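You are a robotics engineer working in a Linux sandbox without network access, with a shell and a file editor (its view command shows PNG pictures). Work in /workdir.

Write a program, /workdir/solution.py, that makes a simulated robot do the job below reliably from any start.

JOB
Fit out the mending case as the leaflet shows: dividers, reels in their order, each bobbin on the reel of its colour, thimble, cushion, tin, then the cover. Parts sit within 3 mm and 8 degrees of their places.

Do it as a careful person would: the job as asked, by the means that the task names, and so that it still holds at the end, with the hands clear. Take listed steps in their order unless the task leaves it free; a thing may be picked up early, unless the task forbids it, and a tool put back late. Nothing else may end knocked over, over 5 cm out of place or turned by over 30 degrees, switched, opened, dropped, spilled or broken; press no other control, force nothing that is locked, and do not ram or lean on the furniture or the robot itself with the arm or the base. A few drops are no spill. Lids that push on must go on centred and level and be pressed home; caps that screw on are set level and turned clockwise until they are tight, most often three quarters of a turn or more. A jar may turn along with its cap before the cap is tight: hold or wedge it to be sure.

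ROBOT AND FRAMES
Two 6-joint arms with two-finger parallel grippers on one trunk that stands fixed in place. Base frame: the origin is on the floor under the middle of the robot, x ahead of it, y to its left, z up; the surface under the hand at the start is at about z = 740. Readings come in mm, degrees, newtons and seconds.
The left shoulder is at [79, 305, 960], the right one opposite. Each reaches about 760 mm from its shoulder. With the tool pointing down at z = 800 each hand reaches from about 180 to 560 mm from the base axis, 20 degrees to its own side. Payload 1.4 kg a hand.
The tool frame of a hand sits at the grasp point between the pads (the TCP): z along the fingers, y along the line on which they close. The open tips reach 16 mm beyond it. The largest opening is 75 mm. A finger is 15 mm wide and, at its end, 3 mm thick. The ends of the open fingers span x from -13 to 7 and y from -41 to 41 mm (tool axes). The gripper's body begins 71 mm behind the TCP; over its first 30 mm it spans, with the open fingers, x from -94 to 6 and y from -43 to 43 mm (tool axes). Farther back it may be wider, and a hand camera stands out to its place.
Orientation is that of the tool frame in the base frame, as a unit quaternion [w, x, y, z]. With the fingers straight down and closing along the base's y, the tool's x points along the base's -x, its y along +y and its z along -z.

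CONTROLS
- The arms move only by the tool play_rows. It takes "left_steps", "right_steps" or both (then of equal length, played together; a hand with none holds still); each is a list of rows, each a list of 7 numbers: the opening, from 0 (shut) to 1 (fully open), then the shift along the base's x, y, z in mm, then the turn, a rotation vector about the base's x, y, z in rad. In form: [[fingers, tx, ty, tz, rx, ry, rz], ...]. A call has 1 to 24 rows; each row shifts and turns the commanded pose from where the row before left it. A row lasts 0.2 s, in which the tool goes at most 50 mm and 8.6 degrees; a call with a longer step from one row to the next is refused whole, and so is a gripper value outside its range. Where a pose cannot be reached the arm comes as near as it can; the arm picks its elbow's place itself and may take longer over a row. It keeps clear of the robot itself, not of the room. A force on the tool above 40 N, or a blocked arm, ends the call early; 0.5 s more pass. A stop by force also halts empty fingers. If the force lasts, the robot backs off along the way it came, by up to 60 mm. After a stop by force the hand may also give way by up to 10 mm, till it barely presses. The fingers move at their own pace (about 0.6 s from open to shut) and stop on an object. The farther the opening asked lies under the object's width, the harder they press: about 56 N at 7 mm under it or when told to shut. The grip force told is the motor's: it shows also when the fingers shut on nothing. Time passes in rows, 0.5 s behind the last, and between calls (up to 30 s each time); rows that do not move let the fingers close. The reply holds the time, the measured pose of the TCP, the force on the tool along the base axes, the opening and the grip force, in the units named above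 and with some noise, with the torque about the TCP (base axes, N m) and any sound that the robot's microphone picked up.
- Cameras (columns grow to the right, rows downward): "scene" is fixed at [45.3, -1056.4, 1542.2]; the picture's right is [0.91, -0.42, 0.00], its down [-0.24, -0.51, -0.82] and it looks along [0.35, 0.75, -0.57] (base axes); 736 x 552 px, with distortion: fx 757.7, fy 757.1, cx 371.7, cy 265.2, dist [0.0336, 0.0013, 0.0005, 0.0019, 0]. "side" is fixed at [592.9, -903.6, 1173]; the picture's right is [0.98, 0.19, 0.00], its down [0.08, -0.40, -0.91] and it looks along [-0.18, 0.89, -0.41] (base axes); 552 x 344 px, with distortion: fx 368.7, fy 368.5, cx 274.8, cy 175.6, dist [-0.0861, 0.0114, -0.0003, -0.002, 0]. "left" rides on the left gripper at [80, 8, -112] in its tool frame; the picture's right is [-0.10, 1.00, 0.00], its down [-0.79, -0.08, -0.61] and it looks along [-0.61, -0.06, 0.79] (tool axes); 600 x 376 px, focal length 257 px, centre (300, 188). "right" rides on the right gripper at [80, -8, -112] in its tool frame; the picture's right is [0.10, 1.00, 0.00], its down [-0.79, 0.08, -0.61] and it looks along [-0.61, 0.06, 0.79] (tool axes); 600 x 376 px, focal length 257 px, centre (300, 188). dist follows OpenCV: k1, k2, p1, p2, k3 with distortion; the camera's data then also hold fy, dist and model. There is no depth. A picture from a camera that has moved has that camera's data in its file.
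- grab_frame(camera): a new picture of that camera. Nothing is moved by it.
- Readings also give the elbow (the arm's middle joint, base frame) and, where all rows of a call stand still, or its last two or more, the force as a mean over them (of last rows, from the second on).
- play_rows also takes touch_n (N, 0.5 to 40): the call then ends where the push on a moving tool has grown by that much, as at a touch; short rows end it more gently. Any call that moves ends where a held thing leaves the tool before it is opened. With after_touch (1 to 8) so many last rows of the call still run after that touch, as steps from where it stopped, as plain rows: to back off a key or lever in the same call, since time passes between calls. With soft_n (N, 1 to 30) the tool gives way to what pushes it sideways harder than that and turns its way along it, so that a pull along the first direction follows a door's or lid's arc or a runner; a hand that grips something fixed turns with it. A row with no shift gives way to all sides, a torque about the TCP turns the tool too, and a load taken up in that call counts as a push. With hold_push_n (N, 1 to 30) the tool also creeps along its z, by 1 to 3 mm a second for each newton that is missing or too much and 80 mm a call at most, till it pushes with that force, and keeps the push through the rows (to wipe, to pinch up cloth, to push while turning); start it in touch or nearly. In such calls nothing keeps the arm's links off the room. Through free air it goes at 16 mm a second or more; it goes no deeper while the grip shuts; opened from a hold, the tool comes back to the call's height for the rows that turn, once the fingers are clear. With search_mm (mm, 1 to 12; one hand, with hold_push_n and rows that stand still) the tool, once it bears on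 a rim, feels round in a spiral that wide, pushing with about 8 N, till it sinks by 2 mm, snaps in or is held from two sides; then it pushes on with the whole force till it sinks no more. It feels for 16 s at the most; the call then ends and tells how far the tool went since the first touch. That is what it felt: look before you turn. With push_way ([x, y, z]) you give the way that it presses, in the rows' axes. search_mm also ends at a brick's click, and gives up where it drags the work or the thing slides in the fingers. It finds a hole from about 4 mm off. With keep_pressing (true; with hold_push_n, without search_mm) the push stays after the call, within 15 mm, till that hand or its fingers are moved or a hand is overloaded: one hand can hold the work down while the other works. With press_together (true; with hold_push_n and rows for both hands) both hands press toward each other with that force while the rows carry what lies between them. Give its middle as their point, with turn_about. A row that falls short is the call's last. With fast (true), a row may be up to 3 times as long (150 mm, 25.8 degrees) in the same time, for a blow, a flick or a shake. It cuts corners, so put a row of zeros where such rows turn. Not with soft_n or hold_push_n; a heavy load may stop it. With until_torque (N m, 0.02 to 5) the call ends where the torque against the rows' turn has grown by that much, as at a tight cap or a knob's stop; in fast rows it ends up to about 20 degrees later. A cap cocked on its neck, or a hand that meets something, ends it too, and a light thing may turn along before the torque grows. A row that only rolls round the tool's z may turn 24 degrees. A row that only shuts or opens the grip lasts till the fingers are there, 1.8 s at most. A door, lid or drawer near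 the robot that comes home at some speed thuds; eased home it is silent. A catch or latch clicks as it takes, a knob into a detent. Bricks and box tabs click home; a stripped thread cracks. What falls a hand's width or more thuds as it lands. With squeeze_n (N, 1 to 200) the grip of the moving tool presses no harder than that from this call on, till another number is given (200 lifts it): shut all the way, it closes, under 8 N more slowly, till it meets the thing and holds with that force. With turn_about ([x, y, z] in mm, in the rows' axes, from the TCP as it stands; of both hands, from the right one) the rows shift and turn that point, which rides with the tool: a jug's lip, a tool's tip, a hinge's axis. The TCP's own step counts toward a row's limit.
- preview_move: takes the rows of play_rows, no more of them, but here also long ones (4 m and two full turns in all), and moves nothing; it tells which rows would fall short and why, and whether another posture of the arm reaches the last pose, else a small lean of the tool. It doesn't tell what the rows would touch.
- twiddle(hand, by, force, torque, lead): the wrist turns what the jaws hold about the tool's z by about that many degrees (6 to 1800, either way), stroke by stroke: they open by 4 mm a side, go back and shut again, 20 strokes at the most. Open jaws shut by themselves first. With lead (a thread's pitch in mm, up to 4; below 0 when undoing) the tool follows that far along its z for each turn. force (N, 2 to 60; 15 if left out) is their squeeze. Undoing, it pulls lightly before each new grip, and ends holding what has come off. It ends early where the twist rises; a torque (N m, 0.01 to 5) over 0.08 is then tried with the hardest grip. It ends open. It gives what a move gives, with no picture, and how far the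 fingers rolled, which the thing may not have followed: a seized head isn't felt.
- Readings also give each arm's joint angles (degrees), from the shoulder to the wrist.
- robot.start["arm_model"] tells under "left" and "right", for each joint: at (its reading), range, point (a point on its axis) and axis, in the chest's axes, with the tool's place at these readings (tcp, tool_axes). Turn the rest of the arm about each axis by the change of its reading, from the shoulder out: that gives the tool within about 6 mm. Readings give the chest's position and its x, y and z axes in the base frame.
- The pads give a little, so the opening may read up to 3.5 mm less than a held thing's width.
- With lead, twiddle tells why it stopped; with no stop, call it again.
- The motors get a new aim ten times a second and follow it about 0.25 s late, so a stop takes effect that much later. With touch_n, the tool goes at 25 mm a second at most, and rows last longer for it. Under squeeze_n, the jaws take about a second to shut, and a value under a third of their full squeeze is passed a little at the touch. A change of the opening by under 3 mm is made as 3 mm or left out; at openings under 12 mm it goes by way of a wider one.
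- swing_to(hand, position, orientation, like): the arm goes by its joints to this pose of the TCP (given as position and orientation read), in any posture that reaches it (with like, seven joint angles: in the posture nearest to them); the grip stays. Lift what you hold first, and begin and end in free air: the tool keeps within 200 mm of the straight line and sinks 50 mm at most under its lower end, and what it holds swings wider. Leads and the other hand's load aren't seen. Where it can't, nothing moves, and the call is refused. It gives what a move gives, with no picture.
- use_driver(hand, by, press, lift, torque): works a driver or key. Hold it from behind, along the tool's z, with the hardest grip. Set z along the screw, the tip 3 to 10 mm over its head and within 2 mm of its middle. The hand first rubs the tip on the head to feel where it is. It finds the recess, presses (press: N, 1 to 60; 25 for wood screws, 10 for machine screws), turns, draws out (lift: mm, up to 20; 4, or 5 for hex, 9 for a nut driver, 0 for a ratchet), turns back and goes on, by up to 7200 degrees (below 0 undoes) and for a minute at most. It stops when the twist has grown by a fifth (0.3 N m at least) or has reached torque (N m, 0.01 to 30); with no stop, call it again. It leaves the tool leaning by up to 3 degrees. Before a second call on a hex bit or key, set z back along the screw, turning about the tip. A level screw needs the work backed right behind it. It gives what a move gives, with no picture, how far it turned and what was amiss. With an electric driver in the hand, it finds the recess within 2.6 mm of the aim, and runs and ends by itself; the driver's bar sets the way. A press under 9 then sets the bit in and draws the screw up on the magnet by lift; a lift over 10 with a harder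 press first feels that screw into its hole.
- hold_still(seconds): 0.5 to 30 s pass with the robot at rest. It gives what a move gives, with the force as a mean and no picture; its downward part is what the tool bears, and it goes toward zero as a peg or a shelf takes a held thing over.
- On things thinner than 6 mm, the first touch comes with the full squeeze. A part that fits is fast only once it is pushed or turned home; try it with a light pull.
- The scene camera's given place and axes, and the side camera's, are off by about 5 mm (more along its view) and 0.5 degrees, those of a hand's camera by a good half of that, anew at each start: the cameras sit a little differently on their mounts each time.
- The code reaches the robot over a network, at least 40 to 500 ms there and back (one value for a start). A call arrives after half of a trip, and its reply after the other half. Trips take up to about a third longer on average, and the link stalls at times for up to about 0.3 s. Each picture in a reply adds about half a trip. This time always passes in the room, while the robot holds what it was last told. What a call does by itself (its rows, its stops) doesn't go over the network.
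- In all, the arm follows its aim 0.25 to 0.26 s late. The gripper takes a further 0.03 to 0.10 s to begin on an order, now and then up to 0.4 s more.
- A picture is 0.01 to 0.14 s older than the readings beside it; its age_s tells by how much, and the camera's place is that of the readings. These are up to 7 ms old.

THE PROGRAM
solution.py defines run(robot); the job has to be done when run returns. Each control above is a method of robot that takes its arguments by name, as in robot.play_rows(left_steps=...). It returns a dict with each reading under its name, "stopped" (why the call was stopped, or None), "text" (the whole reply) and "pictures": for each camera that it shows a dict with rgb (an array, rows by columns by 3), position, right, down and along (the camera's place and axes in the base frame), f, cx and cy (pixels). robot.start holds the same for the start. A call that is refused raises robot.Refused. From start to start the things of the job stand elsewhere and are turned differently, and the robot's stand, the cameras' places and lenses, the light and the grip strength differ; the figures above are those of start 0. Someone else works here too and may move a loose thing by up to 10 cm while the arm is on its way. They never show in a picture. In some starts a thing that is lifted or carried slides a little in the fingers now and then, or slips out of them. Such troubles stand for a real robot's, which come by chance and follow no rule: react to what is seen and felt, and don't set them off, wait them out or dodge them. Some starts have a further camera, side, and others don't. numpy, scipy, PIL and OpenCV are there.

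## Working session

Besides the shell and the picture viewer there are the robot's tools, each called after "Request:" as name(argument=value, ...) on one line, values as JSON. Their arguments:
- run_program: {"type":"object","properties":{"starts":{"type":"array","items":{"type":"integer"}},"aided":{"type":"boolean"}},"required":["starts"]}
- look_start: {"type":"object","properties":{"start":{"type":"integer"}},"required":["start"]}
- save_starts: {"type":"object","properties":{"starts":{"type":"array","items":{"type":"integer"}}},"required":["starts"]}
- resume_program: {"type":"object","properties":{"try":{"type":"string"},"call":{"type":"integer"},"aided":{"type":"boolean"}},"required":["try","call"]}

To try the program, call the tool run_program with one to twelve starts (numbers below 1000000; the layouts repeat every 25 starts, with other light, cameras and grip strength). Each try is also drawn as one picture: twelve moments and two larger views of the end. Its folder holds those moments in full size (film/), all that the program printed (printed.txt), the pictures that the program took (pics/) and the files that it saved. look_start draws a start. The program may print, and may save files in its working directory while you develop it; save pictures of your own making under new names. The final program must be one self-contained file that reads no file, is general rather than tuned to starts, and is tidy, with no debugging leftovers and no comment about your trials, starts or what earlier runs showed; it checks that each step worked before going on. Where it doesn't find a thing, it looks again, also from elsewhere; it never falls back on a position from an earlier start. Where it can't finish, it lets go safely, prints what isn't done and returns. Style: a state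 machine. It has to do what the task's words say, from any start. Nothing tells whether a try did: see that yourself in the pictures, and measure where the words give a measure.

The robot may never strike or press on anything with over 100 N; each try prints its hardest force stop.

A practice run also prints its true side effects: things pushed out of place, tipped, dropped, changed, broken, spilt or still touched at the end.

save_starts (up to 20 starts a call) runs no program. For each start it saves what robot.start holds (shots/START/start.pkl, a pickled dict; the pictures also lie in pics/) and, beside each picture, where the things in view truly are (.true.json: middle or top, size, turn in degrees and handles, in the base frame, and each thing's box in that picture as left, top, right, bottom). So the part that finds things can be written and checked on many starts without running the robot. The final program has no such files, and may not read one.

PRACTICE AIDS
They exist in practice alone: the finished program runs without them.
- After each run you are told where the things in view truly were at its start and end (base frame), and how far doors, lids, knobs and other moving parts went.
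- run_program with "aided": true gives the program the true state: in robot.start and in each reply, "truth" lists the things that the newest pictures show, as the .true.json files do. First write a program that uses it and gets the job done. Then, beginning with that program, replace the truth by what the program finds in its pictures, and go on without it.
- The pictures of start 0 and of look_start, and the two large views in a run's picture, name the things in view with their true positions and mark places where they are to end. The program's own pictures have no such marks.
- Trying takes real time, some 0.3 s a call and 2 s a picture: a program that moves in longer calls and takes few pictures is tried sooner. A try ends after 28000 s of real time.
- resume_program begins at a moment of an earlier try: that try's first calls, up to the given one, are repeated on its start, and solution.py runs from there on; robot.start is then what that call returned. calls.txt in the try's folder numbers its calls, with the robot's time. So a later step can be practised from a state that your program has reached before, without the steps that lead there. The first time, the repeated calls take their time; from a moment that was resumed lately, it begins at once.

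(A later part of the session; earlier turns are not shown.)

View /workdir/v/a.png

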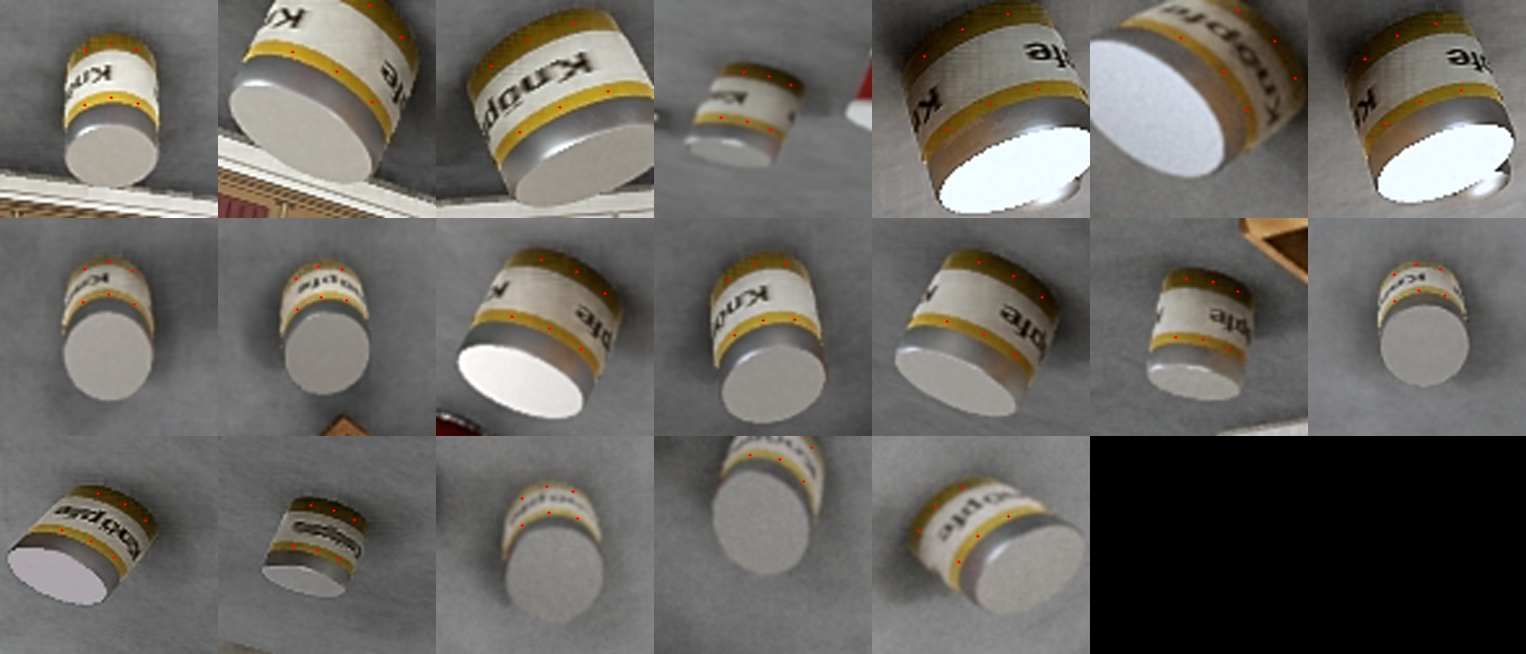

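```bash
cd /workdir; ls dev dev/src; wc -l dev/src/*
```

```text
dev:
Ms4.pkl
Ms4b.pkl
__pycache__
cal.py
ds.py
exp1.py
exp2.py
exp3.py
exp4.py
exp5.py
exp6.py
exp7.py
exp8.py
exp9.py
fake.py
fing.py
fit2.py
fitcase.py
harness.py
jf.py
jf2.py
kfit.py
kfit2.py
kin.py
kin6.pkl
lay.py
lay2.py
lib.py
pics.py
rec.py
rect.py
s2.pkl
s2.py
src
t1.py
t10.py
t11.py
t12.py
t13.py
t2.py
t20.py
t21.py
t22.py
t23.py
t24.py
t25.py
t26.py
t27.py
t28.py
t3.py
t4.py
t5.py
t6.py
t7.py
t8.py
t9.py
track0.py
view.py

dev/src:
00_head.py
10_geometry.py
20_vision.py
30_models.py
35_hand.py
40_kinematics.py
45_search.py
47_things.py
50_arm.py
   11 dev/src/00_head.py
  146 dev/src/10_geometry.py
  232 dev/src/20_vision.py
   72 dev/src/30_models.py
   40 dev/src/35_hand.py
  115 dev/src/40_kinematics.py
   83 dev/src/45_search.py
  158 dev/src/47_things.py
  160 dev/src/50_arm.py
 1017 total
```

```bash
cd /workdir/dev/src; cat 00_head* 10_geometry* 20_vision*
```

```text
"""Fit out the mending case as its leaflet shows."""
import copy
import functools
import itertools

import cv2
import numpy as np
from numpy.linalg import inv, norm
from scipy.optimize import least_squares
from scipy.spatial import ConvexHull
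from scipy.spatial.transform import Rotation
# ---------------------------------------------------------------- geometry

EX, EY, EZ = np.eye(3)
TABLE = 740.0


def turn(axis, degrees):
    return Rotation.from_rotvec(np.multiply.outer(degrees, axis), degrees=True).as_matrix()


def pose(position=(0, 0, 0), rotation=np.eye(3)):
    """A 4 x 4 pose, or a stack of them."""
    shape = np.broadcast_shapes(np.shape(position)[:-1], rotation.shape[:-2])
    matrix = np.zeros((*shape, 4, 4))
    matrix[..., :3, :3], matrix[..., :3, 3], matrix[..., 3, 3] = rotation, position, 1
    return matrix


def standing(x, y, yaw=0.0, z=TABLE):
    return pose((x, y, z), turn(EZ, yaw))


def pointing_down(position, yaw, tilt=0.0):
    """A tool pose whose fingers point down, tilted toward the yaw; the camera lies behind."""
    return pose(position, turn(EZ, yaw) @ turn(EY, 180 - np.asarray(tilt)))


def shifted(frame, offset):
    return pose(frame[..., :3, 3] + offset, frame[..., :3, :3])


def bearing(vectors):
    return np.degrees(np.arctan2(vectors[..., 1], vectors[..., 0]))


def yaw_of(frame):
    return bearing(frame[..., :3, 0])


def lean_of(frame):
    return np.degrees(np.arccos(np.clip(frame[2, 2], -1, 1)))


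def levelled(frame):
    return standing(*frame[:2, 3], yaw_of(frame))


def wrap(degrees, period=360):
    return (degrees + period / 2) % period - period / 2


def apply(frame, points):
    return np.asarray(points, float) @ frame[:3, :3].T + frame[:3, 3]


def from_twist(twist):
    """The pose for a turn (rotation vector, degrees) and a shift (mm)."""
    return pose(twist[..., 3:], Rotation.from_rotvec(twist[..., :3], degrees=True).as_matrix())


def to_twist(frame):
    angles = Rotation.from_matrix(frame[..., :3, :3]).as_rotvec(degrees=True)
    return np.concatenate([angles, frame[..., :3, 3]], -1)


def difference(start, end):
    """The turn and the shift from one pose to another, in the base's axes."""
    rotation = end[..., :3, :3] @ np.swapaxes(start[..., :3, :3], -1, -2)
    return to_twist(pose(end[..., :3, 3] - start[..., :3, 3], rotation))


def straight(start, end, count):
    """Evenly spaced poses after the start, up to the end."""
    steps = from_twist(np.outer(np.arange(1, count + 1) / count, difference(start, end)))
    return pose(start[:3, 3] + steps[:, :3, 3], steps[:, :3, :3] @ start[:3, :3])


def unit(vectors):
    return vectors / np.maximum(norm(vectors, axis=-1, keepdims=True), 1e-9)


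def ring_directions(count):
    angles = np.arange(count) * 2 * np.pi / count
    return np.stack([np.cos(angles), np.sin(angles), np.zeros(count)], 1)


class Solid:
    """A convex body, as its corners and the planes of its faces."""

    def __init__(self, corners, planes=None):
        self.corners = np.asarray(corners, float)
        if planes is None:
            planes = np.unique(ConvexHull(self.corners).equations.round(5), axis=0)
        self.planes = planes

    @classmethod
    def box(cls, x, y, z):
        return cls(list(itertools.product(x, y, z)))

    @classmethod
    def round(cls, radius, z, centre=(0, 0)):
        rim = radius * ring_directions(16) + (*centre, 0)
        return cls(np.concatenate([rim + height * EZ for height in z]))

    def at(self, frame):
        return Solid(apply(frame, self.corners), self.planes @ inv(frame))

    def distance(self, points):
        return (self.planes[:, :3] @ points.T + self.planes[:, 3:]).max(0)

    def hides(self, points, eye, margin=0.0):
        """Which of the points it hides from the eye, when it is grown by the margin."""
        height = points @ self.planes[:, :3].T + self.planes[:, 3] - margin
        slope = unit(eye - points) @ self.planes[:, :3].T
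        crossing = -height / np.where(np.abs(slope) < 1e-9, 1e-9, slope)
        enter = np.where(slope < 0, crossing, 0).max(1)
        leave = np.where(slope >= 0, crossing, np.inf).min(1)
        return np.minimum(leave, norm(eye - points, axis=1)) > np.maximum(enter, 0) + 0.3

    def surface(self, spacing):
        """Points spread over its faces."""
        points = []
        for a, b, c in self.corners[ConvexHull(self.corners).simplices]:
            count = int(max(norm(b - a), norm(c - a), norm(c - b)) / spacing) + 1
            points += [a + ((b - a) * i + (c - a) * j) / count
                       for i in range(count + 1) for j in range(count + 1 - i)]
        points = np.concatenate([self.corners, points])
        _, first = np.unique(np.floor(points / spacing), axis=0, return_index=True)
        return points[np.union1d(first, np.arange(len(self.corners)))]


def placed(solids, frame):
    return [solid.at(frame) for solid in solids]


def clearance(frames, points, solids, enough=30.0):
    """For each of the frames, how near the points that it carries come to the solids."""
    frames = np.reshape(frames, (-1, 4, 4))
    least = np.full(len(frames), enough)
    cloud = np.einsum("nij,pj->npi", frames[:, :3, :3], points, optimize=True) + frames[:, None, :3, 3]
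    low, high = cloud.min(1) - enough, cloud.max(1) + enough
    for solid in solids:
        near = ((low < solid.corners.max(0)) & (high > solid.corners.min(0))).all(1)
        for k in np.flatnonzero(near):
            least[k] = min(least[k], solid.distance(cloud[k]).min())
    return least
# ---------------------------------------------------------------- pictures and edge fitting

# Mixes of red, green and blue, in units of the table's grey, that rise across an edge.
BRIGHT = np.array([0.4, 0.5, 0.1])
WOODY = np.array([0.9, 0.1, -0.9])
LIT_WOOD = np.array([0.9, 0.25, -0.65])
CRIMSON = np.array([0.6, -1.0, 0.2])
YELLOW = np.array([0.5, 0.4, -0.9])
PINK = np.array([0.9, -1.1, 0.3])
ANY_CHANGE = np.zeros(3)

# Colours, as ranges of warmth, greenness and brightness.
COLOURS = {
    "red": ((0.9, 9), (-9, -0.38), (-9, 9)),
    "blue": ((-9, -0.6), (-9, 9), (-9, 9)),
    "green": ((-0.5, 0.45), (0.38, 9), (-9, 9)),
    "black": ((-0.4, 0.55), (-0.2, 0.2), (-9, -0.9)),
    "pink": ((0.1, 0.75), (-0.7, -0.2), (-9, 9)),
    "yellow": ((0.45, 9), (0.13, 9), (-9, 9)),
    "wood": ((0.3, 1.7), (-0.15, 0.3), (-2, 9)),
    "white": ((-0.2, 0.25), (-0.1, 0.1), (0.22, 9)),
    "shiny": ((-0.2, 0.3), (-0.1, 0.1), (0.1, 9)),
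    "steel": ((-0.15, 0.3), (-0.1, 0.1), (-1.3, -0.2)),
}


def shades(colours):
    """Warmth, greenness and brightness, each as a logarithm that is 0 on the table."""
    red, green, blue = np.moveaxis(np.log(np.maximum(colours, 0.06)), -1, 0)
    return red - blue, green - (red + blue) / 2, (red + green + blue) / 3


class Picture:
    """A hand camera's picture, scaled so that the table is grey 1, with the camera's pose."""

    def __init__(self, data, camera, grey, hand, joints=None):
        self.rgb = (data["rgb"] / grey).astype(np.float32)
        self.smooth = cv2.GaussianBlur(self.rgb, (0, 0), 0.6)
        self.camera, self.eye, self.to_camera = camera, camera[:3, 3], inv(camera)
        self.focal, self.centre = data["f"], np.array([data["cx"], data["cy"]]) - 0.5
        self.size = np.array(self.rgb.shape[1::-1])
        self.hand, self.joints = hand, joints
        self.smear = (-1.5, 0, 1.5)

    def colours(self):
        values = np.dstack(shades(self.smooth))
        around = np.clip(100 * values[::4, ::4, 2] + 40, 0, 85).astype(np.uint8)
        values[..., 2] -= cv2.resize(cv2.medianBlur(around, 25), self.size) / 100 - 0.4
        return {name: cv2.inRange(values, *np.array(ranges, float).T) > 0
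                for name, ranges in COLOURS.items()}

    def tint(self, blur):
        """How much greener than the table it is, which shows clear plastic."""
        red, green, _ = cv2.split(np.maximum(cv2.GaussianBlur(self.rgb, (0, 0), blur), 0.05))
        return np.clip(np.log(green / red), -0.12, 0.25)

    def tinted(self, blur, gain, smear):
        """The same picture with its tint for brightness, averaged that far along its edges."""
        other = copy.copy(self)
        other.smooth = cv2.merge([gain * self.tint(blur)] * 3)
        other.smear = np.linspace(-smear, smear, 2 * int(smear / 1.5) + 1)
        return other

    def project(self, points):
        local = apply(self.to_camera, points)
        return local[..., :2] / np.maximum(local[..., 2:], 1.0) * self.focal + self.centre

    def on_plane(self, pixels, z):
        flat = (np.asarray(pixels, float) - self.centre) / self.focal
        rays = np.concatenate([flat, np.ones_like(flat[..., :1])], -1) @ self.camera[:3, :3].T
        return self.eye + rays * (z - self.eye[2]) / np.minimum(rays[..., 2:], -1e-3)

    def shows(self, points, others=(), margin=1.5):
        """Which points lie inside the picture and behind neither the hand nor the others."""
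        pixels = self.project(points)
        shown = ((pixels > 2) & (pixels < self.size - 3)).all(1)
        for solid in [*self.hand, *others]:
            if shown.any():
                shown[shown] = ~solid.hides(points[shown], self.eye, margin)
        return shown

    def sample(self, pixels, image=None):
        pixels = pixels.astype(np.float32)
        return cv2.remap(self.smooth if image is None else image, pixels[..., 0], pixels[..., 1],
                         cv2.INTER_CUBIC, borderMode=cv2.BORDER_REPLICATE)

    def pick(self, image, points):
        """The image's values at the points; its border stands for all that lies outside."""
        pixels = np.clip(self.project(points) + 0.5, 0, self.size - 1).astype(np.int32)
        return image[pixels[..., 1], pixels[..., 0]]

    def open_view(self, others):
        """The pixels that neither the hand nor the others take up."""
        return np.pad(~self.mask([*self.hand, *others], 2)[1:-1, 1:-1], 1)

    def mask(self, solids, grow=0):
        mask = np.zeros(self.size[::-1], np.uint8)
        for solid in solids:
            if apply(self.to_camera, solid.corners)[:, 2].min() > 5:
                outline = cv2.convexHull(self.project(solid.corners).round().astype(np.int32))
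                cv2.fillConvexPoly(mask, outline, 1)
        return cv2.dilate(mask, np.ones((2 * grow + 1,) * 2, np.uint8)) > 0


def edge_samples(points, along, inward, colour, faces):
    """Rows of: point, step to the next, way into its own face, colour mix, two normals to be faced."""
    fields = np.broadcast_arrays(points, along, inward, colour, faces[0], faces[-1])
    return np.stack(fields, 1).astype(float)


def line(start, end, inward, colour, faces=(EZ,), step=4.0):
    start, end = np.array(start, float), np.array(end, float)
    count = max(1, round(norm(end - start) / step))
    points = start + np.outer((np.arange(count) + 0.5) / count, end - start)
    return edge_samples(points, (end - start) / count, inward, colour, faces)


def circle(centre, radius, inward, colour, faces=((0, 1),), count=36):
    """A level circle; inward and the normals are given as (outward, upward) pairs."""
    out = ring_directions(count)
    inward, *faces = [a * out + b * EZ for a, b in (inward, *faces)]
    along = np.cross(EZ, out) * 2 * np.pi * radius / count
    return edge_samples(centre + radius * out, along, inward, colour, faces)


def rectangle(x, y, z, inward, colour, faces=((0, 1),), step=4.0):
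    """A level rectangle; inward and the normals are given as (outward, upward) pairs."""
    corners = [(x[0], y[0], z), (x[1], y[0], z), (x[1], y[1], z), (x[0], y[1], z)]
    sides = []
    for k, out in enumerate((-EY, EX, EY, -EX)):
        way, *normals = [a * out + b * EZ for a, b in (inward, *faces)]
        sides.append(line(corners[k], corners[(k + 1) % 4], way, colour, normals, step))
    return np.concatenate(sides)


class Model:
    """A rigid thing: its edges, the solids that hide some of them, and its round flanks."""

    def __init__(self, edges, solids=(), flanks=()):
        self.edges, self.solids, self.flanks = np.concatenate(edges), list(solids), flanks

    def joined(self, other, frame):
        """This model with another one standing at the frame."""
        edges = other.edges.copy()
        edges[:, [0, 1, 2, 4, 5]] = edges[:, [0, 1, 2, 4, 5]] @ frame[:3, :3].T
        edges[:, 0] += frame[:3, 3]
        return Model([self.edges, edges], self.solids + placed(other.solids, frame), self.flanks)

    def edges_seen_from(self, eye):
        edges = [self.edges]
        for (r0, z0), (r1, z1), colour in self.flanks:
            spread = np.degrees(np.arccos(min(1.0, r0 / max(norm(eye[:2]), 1e-6))))
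            for side in (-1, 1):
                out = turn(EZ, side * spread) @ unit(eye * (1, 1, 0))
                edges.append(line(r0 * out + z0 * EZ, r1 * out + z1 * EZ, -out, colour,
                                  (unit(eye),), 2.0))
        edges = np.concatenate(edges)
        facing = (edges[:, 4:] * unit(eye - edges[:, 0])[:, None]).sum(2)
        edges = edges[(facing > 0.02).all(1)]
        for solid in self.solids:
            edges = edges[~solid.hides(edges[:, 0], eye)]
        return edges


def find_edges(picture, edges, frame, reach):
    """Search up to reach pixels across each edge sample: place, normal, strength, worth."""
    pixels, along, inward = (picture.project(apply(frame, edges[:, 0] + 0.1 * way))
                             for way in (0, edges[:, 1], edges[:, 2]))
    worth = np.minimum(1, 4 * norm(along - pixels, axis=1))
    along = unit(along - pixels)
    normal = along[:, ::-1] * (-1, 1)
    normal *= np.where(((inward - pixels) * normal).sum(1) < 0, -1, 1)[:, None]
    step = 0.25 if reach < 5 else 0.5
    across = np.arange(-reach - 1, reach + 1.01, step)
    profile = np.mean([picture.sample((pixels + k * along)[:, None]
                                      + across[:, None] * normal[:, None])
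                       for k in picture.smear], 0)
    span = round(1 / step)
    change, across = profile[:, span:] - profile[:, :-span], across[span // 2:-span // 2]
    rise = np.where(edges[:, 3].any(1)[:, None], (change * edges[:, None, 3]).sum(2),
                    norm(change, axis=2) / np.sqrt(3))
    low, mid, high = rise[:, :-2], rise[:, 1:-1], rise[:, 2:]
    merit = np.where((mid >= low) & (mid > high), np.maximum(mid, 0), 0)
    best = (np.arange(len(edges)), np.argmax(merit * np.exp(-(across[1:-1] / reach) ** 2), 1))
    bend = np.minimum(low[best] - 2 * mid[best] + high[best], -1e-9)
    offset = across[1:-1][best[1]] + step * np.clip((low[best] - high[best]) / bend / 2, -1, 1)
    return pixels + offset[:, None] * normal, normal, merit[best], worth


class Fit:
    """A model's pose, fitted to the edges in pictures.

    spread is how far the guess may be off (degrees, mm, in the model's axes); support is the
    share of the edge samples in view that were found, and count their number.
    """

    def __init__(self, pictures, model, guess, spread, reaches=(6, 3, 2), others=(), faint=0.06):
        self.pose, self.support, self.count = guess, 0.0, 0.0
        self.information = np.zeros((6, 6))
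        prior = np.diag(1 / np.square(np.asarray(spread, float)))
        for reach in reaches:
            found = [*self._measure(pictures, model, reach, others)]
            if not found:
                self.support = self.count = 0.0
                return
            strength, worth = (np.concatenate([each[k] for each in found]) for k in (4, 5))
            trust = worth * np.clip(strength / faint - 0.5, 0, 2.5) / 2.5
            for scale in np.maximum(0.5, reach * np.array([0.5, 0.3, 0.2, 0.15])):
                error, slope = map(np.concatenate, zip(*(self._errors(*f[:4]) for f in found)))
                weight = trust / (1 + (error / scale) ** 2) ** 2 / max(1.0, 2 * scale) ** 2
                self.information = (slope.T * weight) @ slope
                pull = slope.T @ (weight * error) + prior @ to_twist(inv(guess) @ self.pose)
                self.pose = self.pose @ from_twist(-np.linalg.solve(self.information + prior, pull))
            self.count = worth[(np.abs(error) < 0.7) & (strength > faint)].sum()
            self.support = self.count / worth.sum()

    def _measure(self, pictures, model, reach, others):
        for picture in pictures:
            edges = model.edges_seen_from(apply(inv(self.pose), picture.eye))
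            edges = edges[picture.shows(apply(self.pose, edges[:, 0]), others)]
            if len(edges):
                yield picture, edges[:, 0], *find_edges(picture, edges, self.pose, reach)

    def _errors(self, picture, points, pixels, normal):
        to_camera = picture.to_camera @ self.pose
        local = apply(to_camera, points)
        flat = local[:, :2] / local[:, 2:]
        error = ((flat * picture.focal + picture.centre - pixels) * normal).sum(1)
        push = np.c_[normal, -(flat * normal).sum(1)] * picture.focal / local[:, 2:]
        push = push @ to_camera[:3, :3]
        return error, np.c_[np.radians(np.cross(points, push)), push]
```

```bash
cd /workdir/dev/src; cat 30_models* 35_hand* 40_kinematics* 45_search*
```

```text
# ---------------------------------------------------------------- the things, in mm

UP, OUT, IN, DOWN = (0, 1), (1, 0), (-1, 0), (0, -1)


def around_middle(half_x, half_y):
    return (-half_x, half_x), (-half_y, half_y)


# The case: x along its length, y toward the spindles, z up from the table.
FLOOR, RIM, SPINDLE_TOP = 8.0, 32.0, 62.0
CASE = Model(
    [rectangle(*around_middle(120, 64), RIM, OUT, BRIGHT, (UP, IN)),
     rectangle(*around_middle(124.5, 68.3), RIM, IN, LIT_WOOD, (UP, (-1, 0.3))),
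     rectangle(*around_middle(130.6, 74.6), 7.7, IN, WOODY, (UP, IN)),
     rectangle(*around_middle(130.8, 74.7), 2.0, UP, WOODY, (OUT,)),
     rectangle((70.2, 109.9), (-55.1, -11.2), 10.4, IN, CRIMSON, (UP, IN), 3),
     *(circle((x, -33.1, 14.7), radius, inward, BRIGHT, (UP, (-inward[0], 0.3)))
       for x, radius, inward in ((-30, 24.65, IN), (-30, 22.4, OUT),
                                 (30, 21.15, IN), (30, 18.9, OUT)))],
    [*(Solid.box(x, y, (0, RIM - 1)) for x, y in (
        ((-125, 125), (-69, -64.5)), ((-125, 125), (64.5, 69)),
        ((-125, -120.5), (-69, 69)), ((120.5, 125), (-69, 69)))),
     Solid.box(*around_middle(129.5, 73.5), (0, FLOOR - 1)),
     *(Solid.round(2.5, (FLOOR, SPINDLE_TOP), (x, 33)) for x in (-90, -30, 30, 90))])

# A divider: x along its length, z up from its lower edge. The rack's origin is under the long one.
DIVIDER_HEIGHT, RACK_PLATE, RACK_PITCH = 24.0, 6.0, 40.0


def divider(half_length, notches):
    ends = np.sort([-half_length, half_length, *np.add.outer(notches, (-3.7, 3.7)).ravel()])
    edges = [rectangle(span, (-2.25, 2.25), DIVIDER_HEIGHT, IN, BRIGHT, (UP,), 3)
             for span in ends.reshape(-1, 2)]
    return Model(edges, [Solid.box(*around_middle(half_length - 0.5, 1.5), (0, 23))])


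LONG_DIVIDER, SHORT_DIVIDER = divider(119.7, (-60, 0, 60)), divider(63.7, ())
RACK = Model([rectangle((-100.3, 100.3), (-140.2, 20.2), 5.0, IN, ANY_CHANGE, (UP, IN))])


def far_rim(radius, z, colour):
    return circle((0, 0, z), radius, IN, colour, (UP, IN), 48)


def near_rim(radius, z, colour):
    return circle((0, 0, z), radius, IN, colour, (UP, OUT), 48)


def band(radius, z, colour):
    return circle((0, 0, z), radius, UP, colour, (OUT,), 48)


def bore(z):
    return circle((0, 0, z), 3.0, OUT, BRIGHT, (UP,), 16)


REEL = Model([far_rim(14.45, 38, BRIGHT), bore(38), band(14.3, 35, BRIGHT), band(13.4, 3.3, -BRIGHT)],
             flanks=[((13.4, 4), (13.4, 26), ANY_CHANGE)])
BOBBIN = Model([far_rim(10.4, 12, ANY_CHANGE), near_rim(10.4, 12, BRIGHT), bore(12),
                band(10.4, 0.2, ANY_CHANGE)])
THIMBLE = Model([far_rim(7.7, 23, BRIGHT), near_rim(7.7, 23, BRIGHT)])
CUSHION = Model([far_rim(18.1, 34.2, PINK), near_rim(18.1, 34.2, BRIGHT), band(20.5, 22.3, PINK),
                 band(20.4, -0.3, WOODY)], flanks=[((20.5, 5), (20.5, 16), WOODY)])
TIN = Model([far_rim(16.2, 46, ANY_CHANGE), near_rim(16.2, 46, ANY_CHANGE), band(17, 35.5, -YELLOW),
             band(17, 30.2, YELLOW), band(17, 10.2, -YELLOW), band(17, 1.0, YELLOW)])

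COVER_HEIGHT, KNOB_TOP = 62.0, 84.0
COVER = Model([rectangle(*around_middle(130, 74.3), COVER_HEIGHT, IN, BRIGHT, (UP, IN), 8),
               rectangle(*around_middle(130, 74), 0, UP, BRIGHT, (OUT,), 8),
               rectangle(*around_middle(128, 72.3), 0, UP, BRIGHT, (IN,), 8)])
KNOB = Model([far_rim(12.3, 83.3, BRIGHT)], flanks=[((13, 72), (13, 82), BRIGHT)])
# ---------------------------------------------------------------- the hand, in its tool frame

FULL_OPENING, FINGERTIP = 75.0, 16.0
FINGER_SECTIONS = ((16, -6, 3), (0, -21, 5), (-30, -46, 15), (-55, -95, 29), (-72, -95, 29))
FINGERS = [[Solid([(x, side * y, z) for z, back, thickness in sections
                   for x in (back, 7.5) for y in (0, thickness)])
            for sections in (FINGER_SECTIONS[:3], FINGER_SECTIONS[2:])] for side in (-1, 1)]
PALM = Solid.box((-96, 12), (-58, 58), (-105, -55))
WRIST_BODY = [Solid.round(36, (-135, -100), (-44, 0)), Solid.round(84, (-205, -130), (-44, 0)),
              Solid.round(50, (-280, -205), (-44, 0)), Solid.box((-10, 80), (-14, 14), (-130, -114)),
              Solid.box((-11, 11), (-22, 22), (-21, 2)).at(pose((80, 0, -112), turn(EY, -37.7)))]
FINGER_POINTS = [np.concatenate([tip.surface(5), root.surface(11)]) for tip, root in FINGERS]
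BODY_POINTS = np.concatenate([solid.surface(18) for solid in (PALM, *WRIST_BODY)])


def hand_solids(opening):
    return [PALM] + [solid.at(pose(side * opening / 2 * EY))
                     for side, finger in zip((-1, 1), FINGERS) for solid in finger]


def hand_points(opening):
    return np.concatenate([BODY_POINTS, *(finger + side * opening / 2 * EY
                                          for side, finger in zip((-1, 1), FINGER_POINTS))])


def finger_outline():
    """The edges of the open fingers as the hand's own camera sees them."""
    outer = ((10, 2.37), (5, 3.28), (0, 4.2), (-10, 5.78), (-20, 9.21), (-30, 13.56),
             (-40, 17.7), (-50, 21.82))
    inner = ((8, -13.59), (3, -18.11), (-4, -22.8), (-12, -27.78), (-20, -32.86), (-30, -39.21))
    edges = []
    for side in (-1, 1):
        pad = np.array([1.8, side * FULL_OPENING / 2, -1.5])
        for corners, inward, step in (
                ([(6, side * y, z) for z, y in outer], -side * EY, 2.1),
                ([(x, 0, z) for z, x in inner], EX, 2.1),
                ([(6, side * y, 12.95) for y in (0.8, 2.0)], -EZ, 0.4)):
            edges += [line(pad + a, pad + b, inward, -BRIGHT, (-EZ,), step)
                      for a, b in itertools.pairwise(corners)]
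    return Model(edges)
# ---------------------------------------------------------------- kinematics and calibration

UPPER_ARM, FOREARM, FOREARM_BEND, WRIST = 264.0, 252.2, 13.76, 74.0
WRIST_TO_TCP = np.array([44.0, 0.0, 166.3])
JOINT_RANGE = np.array([(-110, 110), (-25, 110), (30, 168), (-86, 86), (-84, 84), (-115, 115)])
LONGEST_STRETCH = 507.0

# What an arm's errors are expected to be and how widely they vary: the zeros of its six joints,
# the pose of its stand, the pose of its gripper, and five ways in which it sags.
USUAL_ERRORS = np.r_[np.zeros(18), 0.35, 1.0, 0.9, 0.0, 0.0]
ERROR_SPREAD = np.r_[[2.0] * 6, 0.7, 1.0, 0.7, 5, 5, 5, [0.4] * 3, [1.5] * 3, 0.4, 0.5, 0.5, 2, 2]


class Kinematics:
    """One arm's geometry as its motors read it, and the errors by which it truly differs."""

    def __init__(self, sign):
        self.shoulder = np.array([60.0, 300.0 * sign, 960.0])
        self.errors = USUAL_ERRORS.copy()

    def forward(self, joints):
        swing, lift, elbow, pitch, lean, roll = np.moveaxis(joints, -1, 0)
        wrist = 20 * EX + sum(length * turn(EY, angle)[..., 2] for length, angle in (
            (UPPER_ARM, lift), (FOREARM, lift + elbow - FOREARM_BEND),
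            (WRIST, lift + elbow + pitch)))
        rotation = turn(EY, lift + elbow + pitch) @ turn(EX, lean) @ turn(EZ, roll)
        stand = pose(self.shoulder, turn(EZ, swing))
        return stand @ pose(wrist + rotation @ WRIST_TO_TCP, rotation)

    def inverse(self, reading):
        """The joint angles for a pose as it is read, and how far the arm is stretched there."""
        rotation = reading[..., :3, :3]
        wrist = reading[..., :3, 3] - rotation @ WRIST_TO_TCP - self.shoulder
        swing = bearing(wrist)
        hand = Rotation.from_matrix(turn(EZ, -swing) @ rotation).as_euler("YXZ")
        pitch, lean, roll = np.moveaxis(hand, -1, 0)
        out = norm(wrist[..., :2], axis=-1) - 20 - WRIST * np.sin(pitch)
        up = wrist[..., 2] - WRIST * np.cos(pitch)
        stretch = np.hypot(out, up)
        cosine = (stretch ** 2 - UPPER_ARM ** 2 - FOREARM ** 2) / (2 * UPPER_ARM * FOREARM)
        bend = np.arccos(np.clip(cosine, -1, 1))
        lift = np.arctan2(out, up) - np.arctan2(FOREARM * np.sin(bend),
                                                UPPER_ARM + FOREARM * np.cos(bend))
        elbow = bend + np.radians(FOREARM_BEND)
        rest = np.degrees([lift, elbow, pitch % (2 * np.pi) - lift - elbow, lean, roll])
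        return np.stack([swing, *rest], -1), stretch

    def true_pose(self, joints, errors=None):
        errors = self.errors if errors is None else errors
        _, lift, elbow, pitch, lean, _ = np.radians(np.moveaxis(joints, -1, 0))
        forearm, hand = np.sin(lift + elbow - np.radians(FOREARM_BEND)) - 1, lift + elbow + pitch
        sag, none = errors[18:], np.zeros_like(lift)
        sag = np.stack([none, sag[0] * np.sin(lift) + sag[3] * forearm, sag[4] * forearm,
                        sag[1] * np.sin(hand), sag[2] * np.sin(lean) * np.cos(hand), none], -1)
        stand = pose(self.shoulder) @ from_twist(errors[6:12]) @ pose(-self.shoulder)
        return stand @ self.forward(joints + errors[:6] + sag) @ from_twist(errors[12:18])

    def truth_for(self, reading):
        joints, _ = self.inverse(reading)
        return self.true_pose(joints) @ inv(self.forward(joints)) @ reading

    def reading_for(self, target):
        reading = target
        for _ in range(4):
            reading = reading @ inv(self.truth_for(reading)) @ target
        return reading

    def slack(self, target):
        """How far inside its limits the arm is at a true pose (degrees, or mm of stretch)."""
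        joints, stretch = self.inverse(self.reading_for(target))
        inside = np.minimum(joints - JOINT_RANGE[:, 0], JOINT_RANGE[:, 1] - joints).min(-1)
        return np.minimum(inside, LONGEST_STRETCH - stretch)


class Calibration:
    """Finds both arms' errors from what their cameras saw of things that stood still."""

    def __init__(self, arms):
        self.arms, self.landmarks, self.sightings = arms, [], []

    def new_landmark(self, frame):
        self.landmarks.append([*frame[:2, 3], yaw_of(frame)])
        return len(self.landmarks) - 1

    def add(self, landmark, arm, picture, fit):
        tool = inv(fit.pose) @ picture.camera @ inv(arm.mount)
        back = tool[:3, :3].T
        lever = np.radians(np.cross(np.eye(3), tool[:3, 3])).T
        carry = np.block([[back, np.zeros((3, 3))], [back @ lever, back]])
        scatter = 0.5 * carry @ inv(fit.information + 1e-4 * np.eye(6)) @ carry.T
        scatter += np.diag([0.15] * 3 + [0.6] * 3) ** 2
        whiten = inv(np.linalg.cholesky(scatter))
        self.sightings.append((self.arms.index(arm), landmark, picture.joints, tool, whiten))

    def solve(self):
        which, landmark, joints, tool, whiten = map(np.array, zip(*self.sightings))
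        split = len(self.arms) * len(USUAL_ERRORS)

        def misfit(values):
            errors, marks = values[:split].reshape(len(self.arms), -1), values[split:]
            x, y, yaw = marks.reshape(-1, 3)[landmark].T
            seen = pose(np.c_[x, y, np.full(len(x), TABLE)], turn(EZ, yaw)) @ tool
            for k, arm in enumerate(self.arms):
                own = which == k
                if own.any():
                    seen[own] = inv(arm.kinematics.true_pose(joints[own], errors[k])) @ seen[own]
            off = np.einsum("nij,nj->ni", whiten, to_twist(seen))
            off /= (1 + (off ** 2).sum(1, keepdims=True) / 20) ** 0.4
            return np.r_[off.ravel(), ((errors - USUAL_ERRORS) / ERROR_SPREAD).ravel()]

        start = np.concatenate([*(arm.kinematics.errors for arm in self.arms), *self.landmarks])
        values = least_squares(misfit, start, x_scale="jac", max_nfev=15, ftol=1e-3).x
        for arm, errors in zip(self.arms, np.split(values[:split], len(self.arms))):
            arm.kinematics.errors = errors
        self.landmarks = list(values[split:].reshape(-1, 3))
# ---------------------------------------------------------------- searching the table

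CELL = 3.0
GRID = np.stack(np.meshgrid(np.arange(130, 990, CELL), np.arange(-690, 690, CELL), [TABLE],
                            indexing="ij"), -1)[:, :, 0]


def table_grey(picture):
    """The table's colour, from the middle of the table."""
    points = GRID[::3, ::3].reshape(-1, 3)
    points = points[(np.abs(points[:, :2] - (500, 0)) < (110, 450)).all(1)]
    pixels = picture.project(points[picture.shows(points)])
    colours = picture.sample(pixels[None, pixels[:, 1] < 140])[0]
    grey = np.ones(3)
    for tolerance in (0.3, 0.1, 0.04):
        scaled = colours / grey
        grey = np.median(colours[np.ptp(scaled, axis=1) < tolerance * scaled.mean(1)], 0)
    return grey


def wood_map(picture):
    warmth, _, brightness = shades(picture.smooth)
    return np.clip((warmth - 0.17) / 0.1, -1, 1) * (brightness > -1.8)


def paper_map(picture):
    warmth, _, brightness = shades(picture.smooth)
    return np.clip((brightness - 0.35) / 0.1, -1, 1) * (warmth < 0.3)


def knob_map(picture):
    """How far each greyish spot is greener than the greyish ring around it is on most sides."""
    warmth, greenness, brightness = shades(cv2.GaussianBlur(picture.rgb, (0, 0), 3))
    greyish = (np.abs(warmth) < 0.35) & (np.abs(greenness) < 0.2) & (brightness > -1)
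    tint = np.where(greyish, picture.tint(3), 1)
    rings = [np.roll(tint, np.round(radius * way[:2]).astype(int), (0, 1))
             for radius in (19, 26) for way in ring_directions(6)]
    return np.clip(tint - np.sort(rings, 0)[-4], -0.03, 0.07) * greyish


def top_view(pictures, image_of, height=0.0, others=()):
    """The mean of the pictures' images seen from above, at a height over the table."""
    total = np.zeros((*GRID.shape[:2], 2), np.float32)
    for picture in pictures:
        shown = picture.open_view(others)
        image = np.dstack([image_of(picture) * shown, shown]).astype(np.float32)
        pixels = picture.project(GRID + height * EZ).clip(-9, 9999).astype(np.float32)
        nearness = (300 / norm(GRID - picture.eye, axis=2, keepdims=True)) ** 2
        total += cv2.remap(image, pixels[..., 0], pixels[..., 1], cv2.INTER_LINEAR) * nearness
    return total[..., 0] / (total[..., 1] + 0.3)


def peaks(score, count, apart):
    """The grid cells with the highest scores that lie that far apart."""
    score, cells = score.copy(), []
    for _ in range(count):
        cell = np.unravel_index(np.argmax(score), score.shape)
        if score[cell] > 0:
            cells.append(cell)
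            score[norm(GRID - GRID[cell], axis=2) < apart] = 0
    return cells


def find_rectangles(view, half_x, half_y, count=3, yaws=range(-90, 90, 6), open_behind=False):
    """The poses at which a top view is high within a rectangle and low around it."""
    steps = int((np.hypot(half_x, half_y) + 30) / CELL)
    offsets = CELL * np.stack(np.mgrid[-steps:steps + 1, -steps:steps + 1], -1)
    scores = []
    for yaw in yaws:
        local = offsets @ turn(EZ, yaw)[:2, :2]
        outside = (np.abs(local) - (half_x, half_y)).max(2)
        inner, border = outside < 0, (outside > 6) & (outside < 28)
        if open_behind:
            border &= local[..., 0] < half_x
        kernel = inner / inner.sum() - 0.8 * border / border.sum()
        scores.append(cv2.filter2D(view, -1, kernel, borderType=cv2.BORDER_CONSTANT))
    scores = np.array(scores)
    return [standing(*GRID[cell][:2], yaws[np.argmax(scores[:, cell[0], cell[1]])])
            for cell in peaks(scores.max(0), count, 45)]


def either_way(frames):
    return [frame @ standing(0, 0, yaw, 0) for frame in frames for yaw in (0, 180)]
```

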